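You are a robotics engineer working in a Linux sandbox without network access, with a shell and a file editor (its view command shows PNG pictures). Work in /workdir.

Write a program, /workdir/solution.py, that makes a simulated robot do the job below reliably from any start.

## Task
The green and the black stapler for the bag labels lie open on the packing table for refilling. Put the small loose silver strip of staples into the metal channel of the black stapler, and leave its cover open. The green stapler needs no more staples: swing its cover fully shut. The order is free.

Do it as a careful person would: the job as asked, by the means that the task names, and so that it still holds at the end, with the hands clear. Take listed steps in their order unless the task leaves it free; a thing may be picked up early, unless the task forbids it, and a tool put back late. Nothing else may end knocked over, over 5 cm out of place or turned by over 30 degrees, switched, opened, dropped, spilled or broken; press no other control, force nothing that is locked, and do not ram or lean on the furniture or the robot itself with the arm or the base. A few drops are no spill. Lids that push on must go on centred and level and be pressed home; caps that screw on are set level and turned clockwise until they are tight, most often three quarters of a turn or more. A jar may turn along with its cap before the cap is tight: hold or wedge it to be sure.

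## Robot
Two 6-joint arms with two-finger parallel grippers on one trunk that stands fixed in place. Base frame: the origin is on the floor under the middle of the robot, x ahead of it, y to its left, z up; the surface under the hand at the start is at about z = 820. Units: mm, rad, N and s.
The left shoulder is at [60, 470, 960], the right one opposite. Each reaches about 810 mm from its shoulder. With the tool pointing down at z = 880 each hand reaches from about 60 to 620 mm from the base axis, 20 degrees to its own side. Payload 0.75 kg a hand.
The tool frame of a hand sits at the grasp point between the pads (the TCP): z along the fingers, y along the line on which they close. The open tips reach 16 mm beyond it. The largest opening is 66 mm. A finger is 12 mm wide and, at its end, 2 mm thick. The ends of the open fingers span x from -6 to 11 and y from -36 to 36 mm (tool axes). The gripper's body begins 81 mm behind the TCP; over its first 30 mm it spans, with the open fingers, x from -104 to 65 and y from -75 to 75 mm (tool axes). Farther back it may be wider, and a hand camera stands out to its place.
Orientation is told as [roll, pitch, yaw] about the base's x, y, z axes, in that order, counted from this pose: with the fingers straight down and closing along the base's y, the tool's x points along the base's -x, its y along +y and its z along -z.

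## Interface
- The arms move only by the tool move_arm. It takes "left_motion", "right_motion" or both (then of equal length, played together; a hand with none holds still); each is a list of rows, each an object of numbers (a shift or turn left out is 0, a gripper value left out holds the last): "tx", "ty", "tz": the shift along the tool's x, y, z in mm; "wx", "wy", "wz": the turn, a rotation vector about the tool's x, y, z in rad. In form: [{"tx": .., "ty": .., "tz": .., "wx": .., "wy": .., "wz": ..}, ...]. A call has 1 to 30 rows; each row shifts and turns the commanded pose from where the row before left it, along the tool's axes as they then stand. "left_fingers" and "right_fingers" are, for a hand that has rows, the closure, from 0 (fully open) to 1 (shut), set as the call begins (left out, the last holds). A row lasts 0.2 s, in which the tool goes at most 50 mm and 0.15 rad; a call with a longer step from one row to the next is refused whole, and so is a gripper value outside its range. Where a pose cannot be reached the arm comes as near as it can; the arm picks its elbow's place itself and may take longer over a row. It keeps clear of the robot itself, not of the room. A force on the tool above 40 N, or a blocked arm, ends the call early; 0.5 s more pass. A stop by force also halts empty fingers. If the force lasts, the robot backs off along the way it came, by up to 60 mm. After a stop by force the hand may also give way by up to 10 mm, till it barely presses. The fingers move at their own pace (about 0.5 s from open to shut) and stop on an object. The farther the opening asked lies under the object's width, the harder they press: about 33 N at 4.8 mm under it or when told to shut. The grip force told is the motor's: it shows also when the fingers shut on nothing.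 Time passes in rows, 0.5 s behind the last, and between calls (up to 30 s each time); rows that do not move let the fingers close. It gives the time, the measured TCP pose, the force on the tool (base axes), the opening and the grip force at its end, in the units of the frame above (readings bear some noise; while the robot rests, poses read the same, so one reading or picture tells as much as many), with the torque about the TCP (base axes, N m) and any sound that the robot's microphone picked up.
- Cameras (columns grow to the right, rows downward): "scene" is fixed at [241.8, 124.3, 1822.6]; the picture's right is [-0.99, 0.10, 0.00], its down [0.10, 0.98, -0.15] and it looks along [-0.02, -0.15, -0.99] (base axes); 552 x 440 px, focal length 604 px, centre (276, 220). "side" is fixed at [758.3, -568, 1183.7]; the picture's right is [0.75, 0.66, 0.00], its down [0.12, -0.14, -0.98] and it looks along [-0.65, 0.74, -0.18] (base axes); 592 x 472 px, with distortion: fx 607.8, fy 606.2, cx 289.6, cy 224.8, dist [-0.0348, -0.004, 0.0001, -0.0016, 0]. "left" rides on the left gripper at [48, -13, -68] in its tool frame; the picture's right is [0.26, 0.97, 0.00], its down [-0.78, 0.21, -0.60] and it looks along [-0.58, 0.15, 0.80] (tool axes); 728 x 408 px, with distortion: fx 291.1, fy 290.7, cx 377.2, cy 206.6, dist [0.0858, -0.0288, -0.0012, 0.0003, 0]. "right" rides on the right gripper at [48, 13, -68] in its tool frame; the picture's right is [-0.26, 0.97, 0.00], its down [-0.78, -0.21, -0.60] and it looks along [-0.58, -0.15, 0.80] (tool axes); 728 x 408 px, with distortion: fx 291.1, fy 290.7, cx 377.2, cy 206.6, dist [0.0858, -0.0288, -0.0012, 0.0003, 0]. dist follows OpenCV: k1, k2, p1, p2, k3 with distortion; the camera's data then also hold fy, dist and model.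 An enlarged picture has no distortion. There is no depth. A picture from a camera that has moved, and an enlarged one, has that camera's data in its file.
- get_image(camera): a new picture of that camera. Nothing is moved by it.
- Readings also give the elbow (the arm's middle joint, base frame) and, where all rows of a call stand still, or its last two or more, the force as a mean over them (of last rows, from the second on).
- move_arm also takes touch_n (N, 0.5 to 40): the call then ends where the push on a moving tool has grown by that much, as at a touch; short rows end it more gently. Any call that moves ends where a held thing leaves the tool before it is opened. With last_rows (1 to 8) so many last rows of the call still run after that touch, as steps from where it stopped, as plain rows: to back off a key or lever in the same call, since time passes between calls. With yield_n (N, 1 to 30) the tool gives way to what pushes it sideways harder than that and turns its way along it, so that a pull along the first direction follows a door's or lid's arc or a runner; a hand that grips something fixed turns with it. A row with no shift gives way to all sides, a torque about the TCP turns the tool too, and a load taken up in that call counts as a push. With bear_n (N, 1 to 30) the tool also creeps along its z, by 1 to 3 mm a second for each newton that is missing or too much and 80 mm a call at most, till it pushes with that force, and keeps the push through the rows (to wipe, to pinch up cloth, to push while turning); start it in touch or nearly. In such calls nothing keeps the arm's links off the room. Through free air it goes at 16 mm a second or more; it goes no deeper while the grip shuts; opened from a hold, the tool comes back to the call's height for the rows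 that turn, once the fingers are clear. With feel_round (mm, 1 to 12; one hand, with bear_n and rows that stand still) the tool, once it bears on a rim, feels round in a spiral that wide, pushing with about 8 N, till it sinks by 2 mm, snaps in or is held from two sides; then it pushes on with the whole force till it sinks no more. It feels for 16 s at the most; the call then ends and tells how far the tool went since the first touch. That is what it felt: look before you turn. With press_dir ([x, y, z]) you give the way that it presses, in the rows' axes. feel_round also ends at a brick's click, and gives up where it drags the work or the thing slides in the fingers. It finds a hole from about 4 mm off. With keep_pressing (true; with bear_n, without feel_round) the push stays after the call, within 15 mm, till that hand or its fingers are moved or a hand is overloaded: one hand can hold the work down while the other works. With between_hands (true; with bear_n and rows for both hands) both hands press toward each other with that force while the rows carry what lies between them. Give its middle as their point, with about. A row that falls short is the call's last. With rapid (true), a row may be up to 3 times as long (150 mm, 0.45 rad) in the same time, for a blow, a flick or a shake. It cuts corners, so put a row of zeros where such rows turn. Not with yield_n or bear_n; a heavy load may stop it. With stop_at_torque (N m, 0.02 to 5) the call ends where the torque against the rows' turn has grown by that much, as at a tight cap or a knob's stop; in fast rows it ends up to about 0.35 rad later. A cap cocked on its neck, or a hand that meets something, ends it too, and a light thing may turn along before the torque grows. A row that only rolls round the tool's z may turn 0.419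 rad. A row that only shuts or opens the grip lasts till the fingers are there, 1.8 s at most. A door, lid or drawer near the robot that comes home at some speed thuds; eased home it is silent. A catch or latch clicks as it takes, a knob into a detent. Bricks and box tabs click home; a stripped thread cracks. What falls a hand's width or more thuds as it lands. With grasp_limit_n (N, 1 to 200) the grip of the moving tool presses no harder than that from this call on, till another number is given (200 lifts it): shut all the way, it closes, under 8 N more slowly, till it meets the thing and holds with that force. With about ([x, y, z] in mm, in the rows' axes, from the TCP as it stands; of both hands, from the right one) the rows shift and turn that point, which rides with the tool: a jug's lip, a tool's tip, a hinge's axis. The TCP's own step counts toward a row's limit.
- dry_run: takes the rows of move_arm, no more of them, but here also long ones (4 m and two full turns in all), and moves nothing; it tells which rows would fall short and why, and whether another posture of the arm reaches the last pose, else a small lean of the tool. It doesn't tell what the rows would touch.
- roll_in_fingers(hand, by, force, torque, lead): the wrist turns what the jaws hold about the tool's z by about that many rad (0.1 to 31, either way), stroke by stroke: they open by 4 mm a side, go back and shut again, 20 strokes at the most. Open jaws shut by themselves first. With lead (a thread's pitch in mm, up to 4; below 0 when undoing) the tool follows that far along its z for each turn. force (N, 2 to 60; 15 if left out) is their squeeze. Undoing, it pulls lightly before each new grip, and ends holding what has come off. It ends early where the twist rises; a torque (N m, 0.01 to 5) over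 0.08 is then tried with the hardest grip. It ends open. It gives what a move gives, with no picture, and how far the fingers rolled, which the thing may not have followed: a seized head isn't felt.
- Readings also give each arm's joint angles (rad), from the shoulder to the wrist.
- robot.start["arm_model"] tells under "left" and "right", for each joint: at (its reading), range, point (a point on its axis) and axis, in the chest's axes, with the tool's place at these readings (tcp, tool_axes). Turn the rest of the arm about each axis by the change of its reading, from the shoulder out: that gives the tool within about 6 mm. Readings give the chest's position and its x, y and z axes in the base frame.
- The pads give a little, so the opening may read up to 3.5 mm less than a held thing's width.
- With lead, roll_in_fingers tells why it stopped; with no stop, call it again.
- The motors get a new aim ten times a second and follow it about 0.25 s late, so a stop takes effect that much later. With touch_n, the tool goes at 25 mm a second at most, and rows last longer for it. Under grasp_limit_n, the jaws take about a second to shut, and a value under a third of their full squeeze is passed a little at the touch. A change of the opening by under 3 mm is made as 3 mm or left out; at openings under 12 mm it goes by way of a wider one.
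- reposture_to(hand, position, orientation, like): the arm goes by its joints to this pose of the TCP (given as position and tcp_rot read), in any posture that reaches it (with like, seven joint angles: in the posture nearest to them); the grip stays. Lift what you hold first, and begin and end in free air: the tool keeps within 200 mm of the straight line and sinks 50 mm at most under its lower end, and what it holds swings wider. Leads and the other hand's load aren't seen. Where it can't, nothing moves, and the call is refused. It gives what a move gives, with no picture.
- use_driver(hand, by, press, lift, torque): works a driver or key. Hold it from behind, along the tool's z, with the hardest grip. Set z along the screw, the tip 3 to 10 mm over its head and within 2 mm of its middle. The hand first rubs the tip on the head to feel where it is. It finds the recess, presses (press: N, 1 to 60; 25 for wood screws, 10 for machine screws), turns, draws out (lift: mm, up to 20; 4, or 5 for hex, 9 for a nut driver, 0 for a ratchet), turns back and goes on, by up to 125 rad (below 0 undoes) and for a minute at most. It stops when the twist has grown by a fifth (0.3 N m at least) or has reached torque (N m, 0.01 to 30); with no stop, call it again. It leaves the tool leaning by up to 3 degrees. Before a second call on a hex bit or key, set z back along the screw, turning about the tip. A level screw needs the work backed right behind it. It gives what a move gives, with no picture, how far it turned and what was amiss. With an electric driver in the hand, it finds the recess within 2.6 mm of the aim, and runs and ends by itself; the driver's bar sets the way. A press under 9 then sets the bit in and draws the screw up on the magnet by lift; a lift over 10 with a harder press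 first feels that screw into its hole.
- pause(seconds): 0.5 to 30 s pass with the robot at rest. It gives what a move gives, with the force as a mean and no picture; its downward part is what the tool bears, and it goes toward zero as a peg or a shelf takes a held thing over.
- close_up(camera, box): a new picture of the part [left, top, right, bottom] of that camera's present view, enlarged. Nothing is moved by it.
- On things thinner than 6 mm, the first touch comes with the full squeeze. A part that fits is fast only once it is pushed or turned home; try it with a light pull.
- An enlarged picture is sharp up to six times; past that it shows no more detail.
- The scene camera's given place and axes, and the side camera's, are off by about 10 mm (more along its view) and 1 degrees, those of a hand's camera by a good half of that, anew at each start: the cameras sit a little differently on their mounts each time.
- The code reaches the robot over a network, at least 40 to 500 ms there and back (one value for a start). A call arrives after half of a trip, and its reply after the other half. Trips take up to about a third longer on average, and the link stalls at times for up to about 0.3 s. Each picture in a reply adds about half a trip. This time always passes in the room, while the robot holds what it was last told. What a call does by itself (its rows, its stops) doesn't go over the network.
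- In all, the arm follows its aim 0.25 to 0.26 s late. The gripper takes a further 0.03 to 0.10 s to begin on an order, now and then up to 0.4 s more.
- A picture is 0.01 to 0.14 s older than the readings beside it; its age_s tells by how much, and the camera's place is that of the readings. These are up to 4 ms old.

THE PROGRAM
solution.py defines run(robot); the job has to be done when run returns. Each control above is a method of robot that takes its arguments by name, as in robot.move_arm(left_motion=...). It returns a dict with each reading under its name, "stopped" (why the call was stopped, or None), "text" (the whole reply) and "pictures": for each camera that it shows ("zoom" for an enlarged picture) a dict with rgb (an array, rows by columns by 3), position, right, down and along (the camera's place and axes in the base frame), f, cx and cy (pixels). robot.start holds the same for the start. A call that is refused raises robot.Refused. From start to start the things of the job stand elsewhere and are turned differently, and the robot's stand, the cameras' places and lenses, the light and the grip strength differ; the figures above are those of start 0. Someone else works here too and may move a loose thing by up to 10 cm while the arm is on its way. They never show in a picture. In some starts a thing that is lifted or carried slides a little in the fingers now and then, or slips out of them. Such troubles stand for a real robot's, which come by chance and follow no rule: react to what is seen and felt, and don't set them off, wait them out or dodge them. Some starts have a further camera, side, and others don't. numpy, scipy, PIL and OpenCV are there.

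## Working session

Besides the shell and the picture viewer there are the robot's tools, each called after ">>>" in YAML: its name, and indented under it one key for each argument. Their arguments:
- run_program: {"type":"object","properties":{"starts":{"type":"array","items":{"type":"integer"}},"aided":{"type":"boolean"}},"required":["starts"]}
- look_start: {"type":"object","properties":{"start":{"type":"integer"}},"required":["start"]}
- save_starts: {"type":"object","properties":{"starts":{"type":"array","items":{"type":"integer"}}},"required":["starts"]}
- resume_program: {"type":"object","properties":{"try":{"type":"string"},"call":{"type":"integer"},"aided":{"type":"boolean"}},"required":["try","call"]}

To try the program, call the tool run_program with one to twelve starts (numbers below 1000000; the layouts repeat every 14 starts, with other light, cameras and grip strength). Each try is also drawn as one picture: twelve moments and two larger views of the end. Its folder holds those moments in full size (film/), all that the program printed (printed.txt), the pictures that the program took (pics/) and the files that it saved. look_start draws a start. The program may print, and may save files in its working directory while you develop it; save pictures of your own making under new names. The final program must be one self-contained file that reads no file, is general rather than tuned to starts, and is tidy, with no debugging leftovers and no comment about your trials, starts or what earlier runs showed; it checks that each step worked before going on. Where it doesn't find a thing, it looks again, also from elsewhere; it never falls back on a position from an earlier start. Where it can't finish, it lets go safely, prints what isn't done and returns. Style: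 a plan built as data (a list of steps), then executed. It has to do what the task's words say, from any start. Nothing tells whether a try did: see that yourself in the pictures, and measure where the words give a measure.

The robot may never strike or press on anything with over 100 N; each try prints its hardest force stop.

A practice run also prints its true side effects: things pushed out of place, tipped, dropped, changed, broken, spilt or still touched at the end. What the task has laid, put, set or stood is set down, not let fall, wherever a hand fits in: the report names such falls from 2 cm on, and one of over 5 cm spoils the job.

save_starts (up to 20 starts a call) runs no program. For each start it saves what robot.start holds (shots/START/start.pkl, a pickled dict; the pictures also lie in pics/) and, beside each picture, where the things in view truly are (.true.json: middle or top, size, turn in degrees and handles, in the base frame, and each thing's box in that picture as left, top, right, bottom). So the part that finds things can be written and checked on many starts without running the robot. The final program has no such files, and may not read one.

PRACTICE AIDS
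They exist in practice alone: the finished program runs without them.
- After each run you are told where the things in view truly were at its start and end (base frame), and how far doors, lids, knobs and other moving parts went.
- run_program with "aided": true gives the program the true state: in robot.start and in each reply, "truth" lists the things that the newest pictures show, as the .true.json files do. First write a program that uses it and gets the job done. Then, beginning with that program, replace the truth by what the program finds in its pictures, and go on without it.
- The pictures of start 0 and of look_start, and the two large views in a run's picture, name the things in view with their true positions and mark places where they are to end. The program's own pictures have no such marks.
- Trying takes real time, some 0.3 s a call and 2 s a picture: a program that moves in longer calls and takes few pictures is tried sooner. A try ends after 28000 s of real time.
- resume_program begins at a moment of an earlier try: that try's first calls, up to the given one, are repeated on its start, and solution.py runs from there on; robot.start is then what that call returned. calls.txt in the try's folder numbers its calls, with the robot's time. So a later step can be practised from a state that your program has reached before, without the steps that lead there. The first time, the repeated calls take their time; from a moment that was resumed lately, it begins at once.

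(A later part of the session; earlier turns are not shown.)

View /workdir/view/m.png

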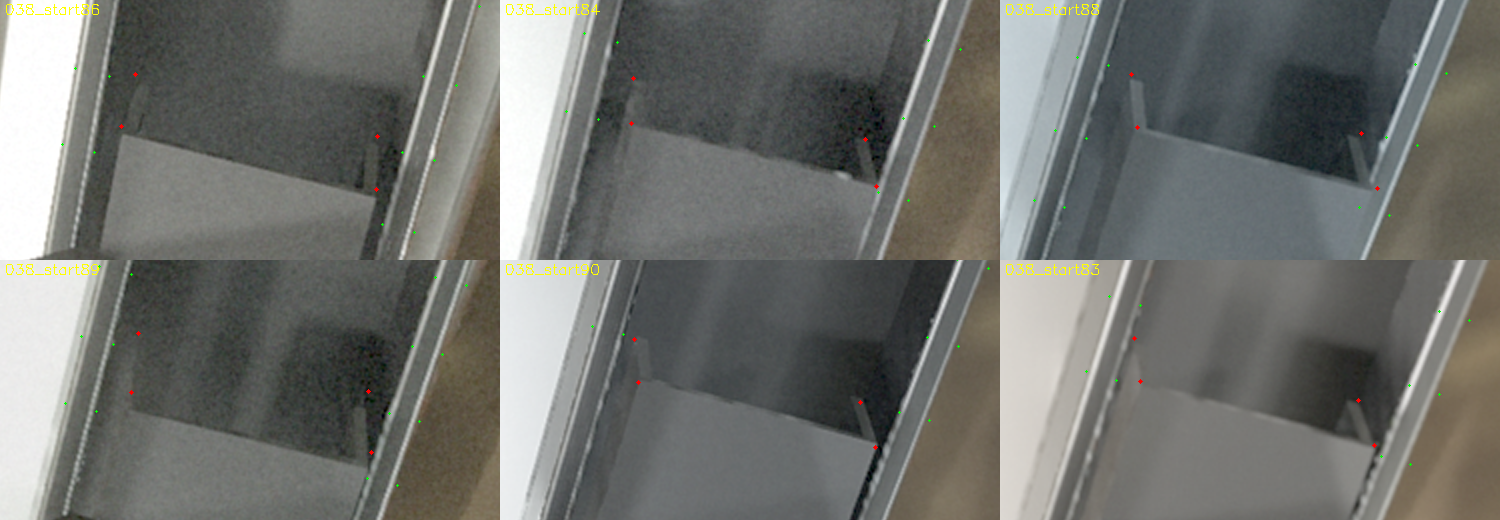

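```bash
cd /workdir && wc -l src/*.py && cat src/e_job.py
```

```text
  287 src/a_motion.py
  172 src/b_view.py
  196 src/c_things.py
  214 src/d_hand.py
  120 src/dev.py
  482 src/e_job.py
   56 src/f_plan.py
   51 src/t_data.py
   27 src/t_drop.py
    2 src/t_gonly.py
   32 src/t_green.py
   23 src/t_id.py
   11 src/t_job.py
   35 src/t_pick.py
    8 src/t_shape.py
   14 src/t_swing.py
   32 src/t_tumble.py
 1762 total


STRIP, SIDEWAYS_STRIP, UPTURNED_STRIP = Strip("upright"), Strip("sideways"), Strip("upturned")
BLACK_STAPLER = Stapler("black stapler", 123.0, DARK, Stapler.OPEN - 0.035)
GREEN_STAPLER = Stapler("green stapler", 104.5, GREEN, Stapler.SHUT)
WORK_AREA = np.array([385.0, 15.0, 0.0]), (215, 465)        # Its middle, and how far it reaches from there.
SAFE_HEIGHT = TABLE + 160.0
TRUNK = 225.0                                               # Below this x a low hand comes near the robot's trunk.
SWING = np.radians(60)                                      # How far the wrist turns the cover in one grip.
AJAR = Stapler.SHUT + np.radians(10)                        # Below this angle the cover is at its catch.
SEAT = 73.0                                                 # Where the strip's middle goes, counted from the pivot.
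BY_SIDES, BY_ENDS = (0.0, np.pi), (np.pi / 2, -np.pi / 2)   # The hand's yaw against the strip's.
LEANS = np.radians([0, 4, 8, 12, 16, -4])                   # With these the hand also fits in at the channel.
STEEP_LEANS = np.radians([0, 8, 16, 24, 32, -8, -16, -24])
TUMBLE = np.radians([-38, 47])                              # The hand's lean before and after it turns the strip over.
# Ways round a stapler: points along it and to one side of it.
DETOURS = [[(SEAT, 50)], [(20, 90)], [(-30, 130)], [(-90, 140), (40, 70)], [(-210, 130), (-40, 130), (SEAT, 50)]]
Home = namedtuple("Home", "view belief")                    # The last look before the first touch: from where, and what.


def limits(thing, middle, reach, twist=4.0):
    """The bounds of a thing's parameters if it lies within that reach and twist of a place."""
    return np.hstack([middle[:2] + np.outer([-1, 1], reach), middle[2] + np.array([[-twist], [twist]]), thing.bounds])


def green_part(view):
    """Which pixels of the picture show something green."""
    return cv2.GaussianBlur(colour_classes(view)[..., GREEN], (0, 0), 3) > 0.5


def holding(hold):
    """The hand's pose over the middle of the strip that it holds: so far ahead, so high, leaning by so much."""
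    return tool_pose((hold[0], 0, hold[1]), 0.0, hold[2])


def channel(first, last):
    """The corners of that stretch of the channel, in the stapler's frame."""
    return hinged(block([first, last], [-7, 7], [Stapler.WALL]), Stapler.RISE)


def way_up(track, view):
    """The model of the strip that suits a close, lengthwise view of it."""
    track.advance(view)
    track.loosen([4, 4, 0])
    level, support = track.fit(view, STRIP)
    if track.fit(view, SIDEWAYS_STRIP)[1] > support:
        return SIDEWAYS_STRIP
    return UPTURNED_STRIP if legs_up(view, track.camera(view, level.mean)) else STRIP


class Job:
    """The steps of the job and what they have found out."""

    def __init__(self, robot):
        self.robot = robot
        self.left, self.right = Hand(robot, "left"), Hand(robot, "right")
        self.places, self.tracks, self.surveyed = {}, {}, set()
        self.scene = self.home = self.hold = self.source = self.lost_at = self.clearing = None
        self.shut = self.loaded = False

    # Finding things

    def rise(self, hand):
        """Takes the hand up to where nothing on the table is in its way."""
        if hand.pose[2, 3] < SAFE_HEIGHT - 30:
            back = backed(hand.pose, 45)
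            above = hand.eased(raised(back, SAFE_HEIGHT - back[2, 3]), hand.pose[:3, 3])
            hand.follow(between(hand.pose, back) + between(back, above))
        hand.regain_command()

    def park(self, hand):
        """Takes the hand to its own side, out of the scene camera's view of the table."""
        goal = tool_pose([300, 520 if hand is self.left else -520, TABLE + 280], 0.0)
        if np.linalg.norm(hand.pose[:3, 3] - goal[:3, 3]) > 40:
            self.rise(hand)
            hand.go(goal, step=40)

    def overview(self):
        """Notes roughly where the things lie, as the scene camera shows them."""
        for hand in (self.left, self.right):
            self.park(hand)
        self.scene = View(self.robot.get_image(camera="scene")["pictures"]["scene"])
        for thing in (STRIP, BLACK_STAPLER, GREEN_STAPLER):
            params, score = spot(self.scene, thing, *limits(thing, *WORK_AREA))
            if score > thing.least_score:
                self.places[thing] = params

    def guesses(self, hand, thing):
        """Where to look for a thing: where it was last seen, where the scene camera shows it now, then all over."""
        for anew in (False, False, True, False):
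            if anew:
                self.overview()
            if thing in self.places:
                yield self.places.pop(thing)
        side = 1 if hand is self.left else -1
        for x, y in ((330, 60), (330, 200), (330, 340), (430, 270), (430, 130), (400, 0)):
            yield np.r_[x, side * y, hand.bearing(np.array([x, side * y, 0])), thing.bounds[1]]

    def lookout(self, hand, thing, params):
        """A pose from which the hand's camera sees the thing well: a stapler from the side, against the table."""
        point = carry(lying(*params[:3]), thing.anchor)
        yaw = hand.bearing(point)
        if isinstance(thing, Stapler):
            yaw = min(params[2] + np.array([1.7, -1.7]), key=lambda angle: abs(wrapped(angle - yaw / 3)))
        return hand.aimed(point, yaw, 270)

    def hide_stapler(self, view):
        """Leaves the black stapler out of the picture, since parts of it look like the strip."""
        track = copy(self.tracks[BLACK_STAPLER])
        if track.match(view):
            BLACK_STAPLER.hide(view, track.camera(view, track.belief.mean), track.params)

    def sightings(self, hand, thing, *other_models):
        """Searches with the hand's camera, and gives a track wherever the thing seems to be."""
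        for params in self.guesses(hand, thing):
            self.rise(hand)
            if not hand.calibrated:
                hand.go(self.lookout(hand, thing, params), step=40)
                hand.calibrate()
            hand.go(self.lookout(hand, thing, params), step=40)
            if abs(hand.opening - 14) > 6:
                hand.grip(14)
            view = hand.look()
            if thing is STRIP:
                self.hide_stapler(view)
            for reach, model in product((40, 140), (thing, *other_models)):
                track = Track(hand, model, params)
                if track.locate(view, *limits(model, params, reach)) and track.confirm(view):
                    self.tracks[thing], self.places[thing] = track, track.params
                    yield track
        raise Setback(f"the {thing.name} isn't to be found within reach")

    def sight(self, thing, margin, points=None):
        """Checks that the thing is where it's expected, and refines its place."""
        track = self.tracks[thing]
        view = track.look(track.thing.body(track.params) if points is None else points, margin)
        if self.hold is not None:
            view.hide(carry(inverse(holding(self.hold)), STRIP.body() * [1.2, 1.05, 1.2]), self.left.mount, 3)
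        if not track.match(view):
            self.surveyed.discard(thing)
            raise Setback(f"the {thing.name} isn't where it was")
        self.places[thing] = track.params
        return view

    def survey(self, hand, thing):
        """Finds a stapler and looks at it from two places, which also shows how the hand's readings are turned."""
        if thing not in self.surveyed:
            track = next(self.sightings(hand, thing))
            centre = self.lookout(hand, thing, track.params)
            for shift in (45, -45):
                hand.go(hand.eased(centre @ pose(Y * shift), track.frame[:3, 3], 0.9))
                self.sight(thing, 15)
            self.surveyed.add(thing)

    # The green stapler

    def pinch_cover(self):
        """Takes the cover of the green stapler by its sides, with the whole length of the pads."""
        hand, track = self.right, self.tracks[GREEN_STAPLER]

        def hold(back):
            angle = track.params[3]
            pads = tool_pose(hinged(np.array([[76.0, 0, 5]]), angle)[0], 0.0, np.clip(angle - 0.85, -0.5, 0.52))
            return track.read(backed(track.frame @ pads @ TIP, back))

        home = Home(hand.pose, track.belief)
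        hand.grip(55)
        hand.go(hold(85))
        self.sight(GREEN_STAPLER, 15)
        hand.settle(hold(0), [2, 1, 2])
        hand.grip(0, grasp_limit_n=25)
        require(18 < hand.opening < 28, "the fingers didn't close on the cover")
        self.home = self.home or home

    def strayed(self):
        """How far the green stapler lies from where it was first taken hold of."""
        now, then = self.tracks[GREEN_STAPLER].frame, lying(*self.home.belief.mean[6:9])
        return np.linalg.norm(carry(now, Stapler.marks) - carry(then, Stapler.marks), axis=1).max()

    def slide_back(self):
        """Slides the pinched stapler back to its place, if need be."""
        hand, track, place = self.right, self.tracks[GREEN_STAPLER], self.home.belief.mean[6:9]
        if self.strayed() > 12:
            hand.go(track.read(lying(*place) @ inverse(track.frame) @ track.true(hand.pose)), step=8)
            track.belief.mean[6:9] = place

    def swing_cover(self):
        """Turns the pinched cover as far as the wrist allows, or till it clicks or slips in the fingers, and lets go."""
        hand, track = self.right, self.tracks[GREEN_STAPLER]
        start, first = track.true(hand.pose), track.params[3]
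        pivot, axis = carry(track.frame, Z * Stapler.PIVOT), track.frame[:3, 1]
        angle, last = first, first - SWING if first - SWING > AJAR else Stapler.SHUT - np.radians(10)
        held = seen = green_part(hand.look(masked=False))
        hand.clicked &= first < AJAR
        while angle > last and not hand.clicked and (seen & held).sum() > 0.63 * (seen | held).sum():
            goals = angle - 0.045 * np.arange(1, np.clip((angle - max(last, Stapler.SHUT + 0.08)) / 0.045, 1, 5) + 1)
            hand.follow([track.read(about(pivot, axis * (first - goal)) @ start) for goal in goals])
            angle, seen = goals[-1], green_part(hand.look(masked=False))
        hand.grip(55)
        hand.go(backed(hand.pose, 85))

    def review_cover(self):
        """Looks at the green stapler from the same pose as before: with the same error of the hand, a shift shows."""
        hand, track = self.right, self.tracks[GREEN_STAPLER]
        hand.go(self.home.view)
        track.belief, track.seen_from = self.home.belief, None
        view = hand.look()
        require(track.locate(view, *limits(GREEN_STAPLER, track.params, 140, 0.6)) and track.confirm(view),
                "the green stapler isn't in sight")
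        self.sight(GREEN_STAPLER, 20)
        self.shut = hand.clicked and track.params[3] < AJAR and self.strayed() < 30

    # The black stapler's channel

    def seat(self, hold, height=0.0):
        """The true pose of the hand that holds the strip in line with the channel, its tips that high over the walls."""
        magazine = self.tracks[BLACK_STAPLER].frame @ pose(Z * Stapler.PIVOT, turn(-Y * Stapler.RISE))
        return magazine @ holding((SEAT + hold[0], Stapler.WALL + height + 5 * abs(np.sin(hold[2])), hold[2]))

    def settle_at_seat(self, hold, height, tolerance):
        """Brings the left hand to that pose, to these tolerances along, across and over the channel."""
        self.left.settle(self.tracks[BLACK_STAPLER].read(self.seat(hold, height)), tolerance, self.seat((0, 0, 0)))

    def room(self, frame, opening):
        """How far the left hand, at that true pose, is from the black stapler."""
        track = self.tracks[BLACK_STAPLER]
        return clearance(carry(track.frame, BLACK_STAPLER.body(track.params)), frame, opening)

    def least_lean(self):
        """The least lean with which the left hand gets at the channel with its elbow well bent."""
        ease = lambda lean: self.left.chain.ease(self.tracks[BLACK_STAPLER].read(self.seat((0, 0, lean))))
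        return next((lean for lean in LEANS if ease(lean) > 1.0), LEANS.max())

    def inspect_channel(self):
        """Looks into the channel from two places for the end of a seated strip; where both show it, they have to agree."""
        hand, track, lean = self.left, self.tracks[BLACK_STAPLER], self.least_lean()
        stops, ends = [(-28, 35, 10), (0, 18, 8)], []
        if np.linalg.norm(hand.pose[:3, 3] - self.seat((0, 0, lean))[:3, 3]) > 60:
            self.rise(hand)
            stops.insert(0, (0, 90, 20))
        hand.grip(45)
        for ahead, height, margin in stops:
            goal = self.seat((ahead, 0, lean), height)
            hand.go(hand.eased(track.read(goal), goal[:3, 3] - Z * height, 0.9))
            view = self.sight(BLACK_STAPLER, margin, channel(5, 116))
            ends.append(strip_end(view, track.frame))
        slanting, steep = ends[-2:]
        self.loaded = self.source is not None and ((slanting > 0.22) & ~(steep < 0.11)).any()

    def pinch_over_walls(self, hold):
        """Shuts the fingers just over the channel's walls, a little higher if they meet them; whether they hold something."""
        hand, track, height = self.left, self.tracks[BLACK_STAPLER], 0.7
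        hand.grip(36)
        self.settle_at_seat(hold, 7, [4, 1, 1.5])
        self.sight(BLACK_STAPLER, 6, channel(15, 116))
        for _ in range(5):
            self.settle_at_seat(hold, height, [5, 1, 0.4])
            hand.grip(0, grasp_limit_n=15)
            track.loosen([1, 1, 0.01, 0, 0])
            if 11 < hand.opening < 16:
                height += 0.6
            elif (track.true(hand.pose) - self.seat(hold, height))[:3, 3] @ -self.seat((0, 0, 0))[:3, 2] < 0.7:
                return hand.opening > 2
            hand.grip(36)
        return False

    def clear_channel(self):
        """If the strip left the fingers at the channel, feels for it where it may stick up, and takes it to the table."""
        hand, lean = self.left, self.least_lean()
        if self.lost_at is not None and np.linalg.norm(self.lost_at - self.seat((0, 0, lean))[:3, 3]) < 50:
            for ahead in (-8, -25, 11):
                if self.pinch_over_walls((ahead, 0, lean)):
                    place, crosswise = self.find_clearing()
                    self.hold, self.lost_at = np.array([0, 7, lean]), None
                    self.source = place if hand.opening > 16 else crosswise
                    hand.go(backed(hand.pose, 14))
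                    return self.set_down(self.source)
            self.lost_at = None

    # The strip

    def grasp(self, yaw, lean, roll):
        """The true pose of the hand with its fingertips beside the strip, just clear of the table."""
        track = self.tracks[STRIP]
        height = max(1.5, 0.9 + 5 * abs(np.sin(lean))) + self.span(yaw) / 2 * abs(np.sin(roll))
        return track.frame @ tool_pose(Z * (height + (track.thing.height - Strip.HEIGHT) / 2), yaw, lean, roll)

    def span(self, yaw):
        """The strip's size between the fingers of a hand at that yaw."""
        return Strip.LENGTH if yaw in BY_ENDS else self.tracks[STRIP].thing.width

    def choose_grasp(self, yaws=BY_SIDES, leans=LEANS):
        """The yaw, lean and roll that keep the hand clear of the stapler and the elbow bent, here and at the channel."""
        chain, options = self.left.chain, []
        for lean in leans:
            there = chain.ease(self.tracks[BLACK_STAPLER].read(self.seat((0, 0, lean)))) if leans is LEANS else 1.0
            for yaw, roll in product(yaws, np.radians([0, 3, -3, 6, -6, 9, -9])):
                frame = self.grasp(yaw, lean, roll)
                angles = chain.posture(self.tracks[STRIP].read(frame))
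                room = min(self.room(backed(frame, back), self.span(yaw) + 9) for back in (0, 25, 50))
                if angles is not None and angles[2] > 0.7 and room > 2:
                    cost = (15 * max(0.95 - angles[2], 0) + 15 * max(0.95 - there, 0) + max(20 - room, 0) / 6
                            + 3 * abs(lean) + 10 * abs(roll)
                            + 0.1 * angles[5] ** 2 + 0.2 * abs(angles[5] - self.left.angles[5]))
                    options.append((cost, yaw, lean, roll))
        return min(options)[1:] if options else None

    def any_grasp(self):
        """A grasp that will do at least to fetch the strip to a better place."""
        return self.choose_grasp() or self.choose_grasp(BY_SIDES + BY_ENDS, STEEP_LEANS)

    def hover(self, way):
        """Brings the hand some way over that grasp; it travels and turns higher up."""
        hand, track = self.left, self.tracks[STRIP]
        goal = hand.eased(track.read(backed(self.grasp(*way), 55)), track.frame[:3, 3], 0.8)
        step = inverse(hand.pose) @ goal
        if np.linalg.norm(step[:3, 3]) > 40 or np.linalg.norm(turn_of(step)) > 0.35:
            self.rise(hand)
            hand.go(hand.eased(raised(goal, 85), track.frame[:3, 3]))
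        hand.settle(goal, [4, 4, 4])

    def find_strip(self):
        """Finds the strip, and tells from close by which way up it lies."""
        for track in self.sightings(self.left, STRIP, SIDEWAYS_STRIP):
            way = self.any_grasp()
            if way:
                self.hover(way)
                if track.locate(track.look(track.thing.body(), 35), *limits(track.thing, track.params, 30)):
                    view = track.look(track.thing.body(), 14)
                    track.thing = way_up(track, view)
                    if track.match(view):
                        return

    def take_strip(self, way):
        """Closes in on the strip, looking all the way, and lifts it a little."""
        hand, track = self.left, self.tracks[STRIP]
        require(way, "the hand can't get at the strip")
        hand.grip(self.span(way[0]) + 9)
        self.hover(way)
        self.sight(STRIP, 18)
        for back, tolerance in ((22, [3, 3, 2]), (8, [2, 1, 1.5]), (0, [1.5, 0.8, 0.6])):
            hand.settle(track.read(backed(self.grasp(*way), back)), tolerance)
            self.sight(STRIP, 5 + back / 4)
        for _ in range(3):
            hand.grip(self.span(way[0]) + 9)
            hand.settle(track.read(self.grasp(*way)), [2, 1, 0.7])
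            hand.grip(0, grasp_limit_n=15)
            if track.true(hand.pose)[2, 3] < self.grasp(*way)[2, 3] + 1.3:
                break
        self.source = track.frame @ pose(axes=turn(Z * way[0]))
        held = inverse(self.source) @ track.true(hand.pose)
        self.hold = np.array([held[0, 3], held[2, 3], np.arcsin(held[0, 2])])
        hand.go(raised(hand.pose, 9))
        require(abs(hand.opening + 1 - self.span(way[0])) < 2.5, "the fingers don't hold the strip")

    def release(self):
        """Opens the left hand a little, to let the strip go."""
        self.left.grip(self.left.opening + 12)
        self.hold = None

    def over_channel(self):
        """The true pose of the hand at which the held strip is well clear of the channel's walls."""
        return self.seat(self.hold, self.hold[1] + 10)

    def route(self, *goals):
        """A path for the left hand to above one of these true poses, around the black stapler and low over the table."""
        hand, track, seat = self.left, self.tracks[BLACK_STAPLER], self.over_channel()[:3, 3]
        start, *ends = (raised(frame, seat[2] - frame[2, 3]) for frame in (track.true(hand.pose), *goals))
        options = []
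        for end, (detour, side) in product(ends, [([], 1), *product(DETOURS, (1, -1))]):
            points = [carry(track.frame, [along, side * apart, seat[2] - TABLE]) for along, apart in detour]
            points.sort(key=lambda point: np.linalg.norm(point - start[:3, 3]) - np.linalg.norm(point - end[:3, 3]))
            for late in range(len(points) + 1):
                stops = [start, *(pose(point, (start if k < late else end)[:3, :3]) for k, point in enumerate(points)), end]
                path = [start] + [frame for a, b in zip(stops, stops[1:]) for frame in hand.chain.line(a, b, 15)]
                rooms = np.array([self.room(frame, hand.opening) for frame in path])
                excused = np.array([max(0, 80 - np.linalg.norm(frame[:3, 3] - seat)) / 4 for frame in path])
                ease = min(hand.chain.ease(track.read(frame)) for frame in path[::3])
                cost = (max(30 - (rooms + excused).min(), 0) + max(TRUNK - min(frame[0, 3] for frame in path), 0)
                        + 40 * max(0.9 - ease, 0) + 0.05 * len(path))
                options.append((cost, len(options), path, rooms))
        path, rooms = min(options)[2:]
        depths = np.clip(rooms - 25, 0, seat[2] - TABLE - self.hold[1] - 10)
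        return [track.read(raised(frame, -depth)) for frame, depth in zip(path, depths)]

    def set_down(self, place):
        """Puts the held strip on the table, with the hand turned like that frame."""
        hand, goal = self.left, place @ holding(self.hold)
        hand.follow(self.route(goal) + [self.tracks[STRIP].read(raised(goal, 10))])
        hand.touch_down(25)
        self.release()
        self.places[STRIP] = np.r_[place[:2, 3], turn_of(place)[2]]

    def roomy(self, place, leans):
        """Whether the hand, turned like that frame on the table, can come down on it and lean by these angles."""
        frames = [backed(place @ holding((0, 5, lean)), back) for lean in leans for back in (0, 55)]
        postures = (self.left.chain.posture(frame) for frame in frames)
        return (all(self.room(frame, 40) > 45 for frame in frames)
                and all(q is not None and q[2] > 1.1 and q[4] > 0.35 and abs(q[5]) < 2.6 for q in postures))

    def find_clearing(self):
        """Two frames at a bare spot: how the hand is turned there to tumble the strip, and to hold it by its sides."""
        wood = colour_classes(self.scene)[..., WOOD]

        def bareness(place):
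            swept = carry(place, block(range(-130, 186, 15), range(-75, 76, 15), [0]))
            return sample(wood, self.scene.pixels(swept[swept[:, 0] > place[0, 3] - 40]), 0.8).mean()

        places = [lying(*params) for params in product((280, 310, 340), range(160, 401, 30), np.arange(12) * np.pi / 6)]
        for place in sorted(places, key=bareness, reverse=True):
            for crosswise in (place @ pose(axes=turn(Z * yaw)) for yaw in BY_ENDS):
                if self.roomy(crosswise, [0, STEEP_LEANS.max()]) and self.roomy(place, [0, *TUMBLE]):
                    return place, crosswise
        raise Setback("there is no room to turn the strip over")

    def tumble_strip(self, yaw):
        """Takes the strip by its ends and turns it onto its next side."""
        hand, track = self.left, self.tracks[STRIP]
        self.take_strip((yaw, TUMBLE[0], 0.0))
        start, axis = track.true(hand.pose), -self.source[:3, 1] * np.ptp(TUMBLE)
        shares = np.arange(1, 17) / 16
        hand.follow([track.read(raised(about(start[:3, 3], axis * share) @ start, 9 * share)) for share in shares])
        hand.touch_down(35)
        self.release()

    def right_strip(self):
        """Sees to it that the strip stands on its legs, with room for the fingers at its sides."""
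        for _ in range(7):
            track = self.tracks[STRIP]
            if track.thing is STRIP and self.choose_grasp():
                return
            place, crosswise = self.clearing = self.clearing or self.find_clearing()
            offset = inverse(track.frame) @ place
            yaw = min(BY_ENDS, key=lambda angle: abs(wrapped(angle - turn_of(offset)[2])))
            if np.linalg.norm(offset[:3, 3]) < 30 and abs(wrapped(yaw - turn_of(offset)[2])) < 0.2:
                self.tumble_strip(yaw)
            else:
                way = self.any_grasp()
                self.take_strip(way)
                self.set_down(place if way[0] in BY_ENDS else crosswise)
            self.find_strip()
        raise Setback("the strip doesn't come to stand on its legs")

    def pick_strip(self):
        """Takes the strip by its sides, in a way that suits the channel."""
        self.take_strip(self.choose_grasp())

    def carry_strip(self):
        """Brings the strip beside the channel, gets its height right, swings it in, and checks the stapler's place."""
        hand, goal = self.left, self.tracks[BLACK_STAPLER].read(self.over_channel())
        path = self.route(*(about(hand.chain.points[0], Z * angle) @ self.over_channel() for angle in (0.06, -0.06)))
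        hand.follow(path)
        hand.settle(raised(path[-1], goal[2, 3] - path[-1][2, 3]), [4, 4, 2], pose())
        hand.swing_to(goal[:3, 3])
        self.sight(BLACK_STAPLER, 8, channel(5, 116))

    def insert_strip(self):
        """Lowers the strip till the fingertips nearly touch the channel's walls, and lets it go."""
        hand, track = self.left, self.tracks[BLACK_STAPLER]
        for height, tolerance in ((4.0, [4, 0.5, 1.0]), (0.9, [5, 0.3, 0.6])):
            self.settle_at_seat(self.hold, height, tolerance)
            self.sight(BLACK_STAPLER, 4, channel(25, SEAT + 10))
        self.settle_at_seat(self.hold, 0.9, [5, 0.35, 0.7])
        require(hand.opening > 5, "the fingers don't hold the strip")
        self.release()
        self.lost_at = hand.pose[:3, 3]
        track.loosen([2, 2, 0.02, 0, 0])
        hand.go(backed(hand.pose, 20))

    def let_go(self, hand):
        """After a setback: sets down what the hand still holds, and withdraws it."""
        if hand is self.left and self.hold is not None:
            if hand.opening > 2:
                hand.go(raised(hand.pose, 10))
                hand.regain_command()
                self.set_down(self.source)
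            else:
                self.hold, self.lost_at, self.places[STRIP] = None, hand.pose[:3, 3], np.r_[hand.pose[:2, 3], 0]
        elif hand is self.right:
            self.surveyed.discard(GREEN_STAPLER)
            hand.grip(55)
        self.rise(hand)
```

```bash
cd /workdir && cat src/d_hand.py && cat src/f_plan.py && cat tools/build.sh tools/dev.sh
```

```text
FINGER_END = np.array([[5, 0, 0], [5, 1.5, 0], [-5, 0, 0], [-5, 1.5, 0]])
FINGER_RISE = np.array([[0.21, 0.107, -1], [0.2, 0.45, -1], [-0.34, 0.09, -1], [-0.34, 0.45, -1]])
# Corners (x, distance from the middle in y, height over the tips) of the parts behind the fingers.
HAND_BOXES = np.array([
    [[-22, 0, 85], [22, 77, 115]],
    [[-37, 0, 100], [37, 45, 240]],
    [[20, 0, 80], [68, 28, 112]],
    [[-114, 0, 103], [-30, 27, 152]]])
# Where a hand's camera may sit, from its given place and in its own axes; the likelier places first.
MOUNT_SHIFTS = sorted(block([0, -9, 9], [0, -9, 9], [0, 12, -12, 24, -24]), key=lambda shift: shift ** 2 @ [5, 5, 1])


def fingers(opening, length):
    """The corners of the last part of each finger, in the hand's frame."""
    corners = np.vstack([FINGER_END, FINGER_END + FINGER_RISE * length]) + Y * opening / 2
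    return corners * [1, -1, 1], corners


def adjusted(frame, error):
    """The frame shifted by error[:3] and turned about its origin by error[3:6], both in its parent's axes."""
    return pose(frame[:3, 3] + error[:3], turn(error[3:6]) @ frame[:3, :3])


def clearance(points, frame, opening):
    """How far the nearest of the points lies from a hand at that pose (0 or less inside it)."""
    local = carry(inverse(frame), points)
    x, y, height = local[:, 0], np.abs(local[:, 1]), -local[:, 2]
    rise = np.minimum(height, 60)
    finger = np.max([-height, height - 90, (x - 5 - 0.35 * rise) / 1.06, (-5 - 0.37 * rise - x) / 1.06,
                     (y - opening / 2 - 1.5 - 0.45 * rise) / 1.1], 0)
    spots = np.stack([x, y, height], 1)[:, None]
    outside = np.maximum(np.maximum(HAND_BOXES[:, 0] - spots, spots - HAND_BOXES[:, 1]), 0)
    return min(finger.min(), np.linalg.norm(outside, axis=-1).min())


class Hand(Arm):
    """An arm with its camera."""

    def __init__(self, robot, side):
        super().__init__(robot, side)
        self.nominal = inverse(self.pose) @ View(robot.start["pictures"][side]).frame
        self.mount, self.calibrated = self.nominal, False
        self.lens = View(robot.start["pictures"][side])
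        self.error, self.doubt = np.zeros(6), 0.06

    def look(self, points=None, margin=10.0, masked=True):
        """A picture from the hand's camera, enlarged to the points (in the hand's frame) if there are any."""
        if points is None:
            view = View(self.robot.get_image(camera=self.side)["pictures"][self.side])
        else:
            pixels, size = self.lens.pixels(points, self.mount), self.lens.size
            low, high = np.clip(pixels.min(0) - margin, 0, size), np.clip(pixels.max(0) + margin, 0, size)
            half = size / 2 * np.clip(((high - low) / size).max(), 1 / 6, 1)
            middle = np.clip((low + high) / 2, half, size - half)
            box = np.rint(np.r_[middle - half, middle + half]).astype(int).tolist()
            view = View(self.robot.close_up(camera=self.side, box=box)["pictures"]["zoom"])
        view.hand = view.frame @ inverse(self.nominal)
        if masked:
            for corners in fingers(self.opening, 55):
                view.hide(corners, self.mount, 1.2 * view.f / self.lens.f + 1)
        return view

    def calibrate(self):
        """Finds how the camera sits on the hand: roughly from a whole picture of the fingers, then from enlarged ones."""
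        spread = [5.5] * 3 + [0.008] * 3
        self.grip(66.0)
        view = self.look(masked=False)
        for shift in MOUNT_SHIFTS:
            belief, share = self.fit_fingers(view, Belief(np.r_[self.nominal[:3, :3] @ shift, 0, 0, 0], spread))
            if share > 0.8:
                break
        else:
            return
        self.mount, shares = adjusted(self.nominal, belief.mean), []
        belief = Belief(np.r_[belief.mean[:3], 0, 0, 0], spread)
        for opening in (66.0, 12.0):
            self.grip(opening)
            belief, share = self.fit_fingers(self.look(np.vstack(fingers(opening, 8)), 50, masked=False), belief)
            shares.append(share)
        if min(shares) > 0.6:
            self.mount, self.calibrated = adjusted(self.nominal, belief.mean), True

    def fit_fingers(self, view, belief):
        """Refines the estimate of the camera's place by the fingers' outline; also gives the share of it that shows."""
        pieces = []
        for corners in fingers(self.opening, 24):
            pairs = outline(view, corners, adjusted(self.nominal, belief.mean))
            pieces += list(split(corners[pairs[pairs.min(1) < 4]], 3))
        pieces = np.array(pieces)
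        place = lambda x: view.pixels(pieces, adjusted(self.nominal, x))
        belief, support = match_edges(view, belief, place, np.full(len(pieces), GREY_RIM), 0.7)
        return belief, np.nansum(support) / len(support)

    def eased(self, frame, point, bend=1.1):
        """The pose, swung about the point toward the shoulder as far as it takes to keep the elbow well bent."""
        axis = np.cross(point - self.chain.points[0], Z)
        for angle in np.arange(0, 0.8, 0.04):
            swung = about(point, axis * angle / np.linalg.norm(axis)) @ frame
            if self.chain.ease(swung) > bend:
                break
        return swung

    def aimed(self, point, yaw, distance):
        """A pose from which the camera sees the point, above the fingertips, at that distance."""
        frame = tool_pose((0, 0, 0), yaw)
        ray = X * 25 - self.mount[:3, 3]
        frame[:3, 3] = point - carry(frame, self.mount[:3, 3] + ray * distance / np.linalg.norm(ray))
        return self.eased(frame, point)

    def bearing(self, point):
        """The direction from the shoulder to the point."""
        return np.arctan2(*(point - self.chain.points[0])[1::-1])

    def swing_to(self, point):
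        """Turns the waist alone till the hand is in line with the point; this leaves the hand at its height."""
        aim, step = self.resting(), (self.bearing(point) - self.bearing(self.pose[:3, 3])) / self.chain.axes[0, 2]
        aim[0] = self.angles[0] + step + self.lag[int(step > 0), 0]
        self.send([*np.linspace(self.resting(), aim, 4)[1:], aim, aim])


class Track:
    """Where a thing lies, estimated together with the error of the pose that the hand reads near it.

    The estimate holds the error's shift and turn, then the thing's parameters."""

    def __init__(self, hand, thing, params):
        self.hand, self.thing, self.seen_from = hand, thing, None
        self.belief = Belief(np.r_[hand.error, params], np.r_[[6] * 3, [hand.doubt] * 3, 100, 100, 1, thing.coarse[3:]])

    @property
    def params(self):
        return self.belief.mean[6:]

    @property
    def frame(self):
        return lying(*self.params[:3])

    def true(self, read):
        return adjusted(read, self.belief.mean)

    def read(self, true):
        return adjusted(true, -self.belief.mean)

    def loosen(self, spread):
        """Allows for a move of the thing by about that much in each parameter."""
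        self.belief = self.belief.loosened(np.r_[np.zeros(6), spread])

    def look(self, points, margin):
        """A picture enlarged to these points of the thing, with a margin in mm."""
        points = carry(inverse(self.true(self.hand.pose)) @ self.frame, points)
        return self.hand.look(points, margin * self.hand.lens.f / np.linalg.norm(points.mean(0) - self.hand.mount[:3, 3]))

    def camera(self, view, x):
        """The camera's pose in the thing's frame."""
        return inverse(lying(*x[6:9])) @ adjusted(view.hand, x) @ self.hand.mount

    def advance(self, view):
        """Allows for the change of the hand's error since the last picture."""
        if self.seen_from is not None:
            way = np.linalg.norm(view.hand[:3, 3] - self.seen_from[:3, 3])
            angle = np.linalg.norm(turn_of(inverse(self.seen_from) @ view.hand))
            shift, spin = 0.3 + 0.02 * way + 8 * angle, 0.002 + 0.0001 * way + 0.02 * angle
            self.belief = self.belief.loosened(np.r_[shift, shift, min(shift, 5), [spin] * 3, np.zeros(len(self.params))])
        self.seen_from = view.hand
        view.frame = self.true(view.hand) @ self.hand.mount

    def locate(self, view, low, high):
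        """Places the thing roughly, by its colours, between these bounds of its parameters; False if it isn't there."""
        self.advance(view)
        params, score = spot(view, self.thing, low, high)
        if score < self.thing.least_score:
            return False
        marks = self.thing.marks
        seen = view.pixels(carry(lying(*params[:3]), marks))
        size = view.f / np.linalg.norm(lying(*params[:3])[:3, 3] - view.frame[:3, 3]) * self.thing.coarse[0]
        cov = self.belief.cov.copy()
        cov[6:], cov[:, 6:] = 0, 0
        cov[6:, 6:] = np.diag(np.square(np.r_[100, 100, 1, 2 * self.thing.coarse[3:]]))
        self.belief = Belief(np.r_[self.belief.mean[:6], params], cov).measured(
            lambda x: (view.pixels(marks, self.camera(view, x)) - seen).ravel() / size)
        self.loosen(1.5 * self.thing.coarse)
        return True

    def confirm(self, view):
        """Whether the edges of the thing just located are there. From afar they don't make its place any surer."""
        rough, found = self.belief, self.match(view)
        self.belief = Belief((self.belief.mean + rough.mean) / 2, rough.cov)
        return found

    def fit(self, view, thing):
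        """The estimate that the picture gives if it shows this thing, and the share of the thing's edges that it shows."""
        camera = self.camera(view, self.belief.mean)
        pieces, kinds = thing.edges(view, camera, self.params)
        if len(kinds) < 8:
            return self.belief, 0.0
        noise = np.hypot(0.4, thing.slack * view.f / np.linalg.norm(camera[:3, 3] - thing.anchor))
        place = lambda x: view.pixels(pieces(x[6:]), self.camera(view, x))
        belief, support = match_edges(view, self.belief, place, kinds, noise)
        support = support[np.isfinite(support) & (kinds != LINE)]
        return belief, support.sum() / max(len(support), 12)

    def match(self, view):
        """Fits the thing's edges to the picture; False, and nothing learnt, if they aren't there at the table's height."""
        self.advance(view)
        belief, support = self.fit(view, self.thing)
        if support < self.thing.least_support or abs(belief.mean[2]) > 22:
            return False
        self.belief = belief
        view.frame = self.true(view.hand) @ self.hand.mount
        if np.sqrt(np.diag(belief.cov)[3:6]).max() < 0.025:
            self.hand.error, self.hand.doubt = belief.mean[:6] * [0, 0, 1, 1, 1, 1], 0.03
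        return True


Task = namedtuple("Task", "goal hand done steps")
ATTEMPTS = 6


def make_plan(job):
    """The tasks: what each is to bring about, its hand, the test that it's done, and its steps with their arguments."""
    swing = [(job.pinch_cover,), (job.slide_back,), (job.swing_cover,), (job.review_cover,)]
    return [
        Task("shut the green stapler", job.right, lambda: job.shut, [
            (job.survey, job.right, GREEN_STAPLER),
            *swing,
            *swing]),
        Task("put the strip into the black stapler", job.left, lambda: job.loaded, [
            (job.survey, job.left, BLACK_STAPLER),
            (job.inspect_channel,),
            (job.clear_channel,),
            (job.find_strip,),
            (job.right_strip,),
            (job.pick_strip,),
            (job.carry_strip,),
            (job.insert_strip,),
            (job.inspect_channel,)])]


def attempt(robot, steps, done=lambda: False):
    """Runs the steps till they are through, the task is done, or one of them fails."""
    try:
        for action, *arguments in steps:
            action(*arguments)
            if done():
                break
    except (Setback, robot.Refused, np.linalg.LinAlgError) as trouble:
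        print(f"{action.__name__}: {trouble}")
        return False
    return True


def insist(robot, *step):
    """Tries a single step a few times, till it works."""
    return any(attempt(robot, [step]) for _ in range(3))


def run(robot):
    job = Job(robot)
    plan = make_plan(job)
    for task in plan:
        for _ in range(ATTEMPTS):
            if not attempt(robot, task.steps, task.done):
                insist(robot, job.let_go, task.hand)
            if task.done():
                break
        insist(robot, job.park, task.hand)
    for task in plan:
        print("Done:" if task.done() else "Not done:", task.goal)
#!/bin/bash
cd /workdir; cat "$@" > solution.py; python3 -m py_compile solution.py && rm -rf __pycache__
#!/bin/bash
cd /workdir; tools/build.sh src/a_motion.py src/b_view.py src/c_things.py src/d_hand.py src/e_job.py src/f_plan.py src/dev.py "$@"
```

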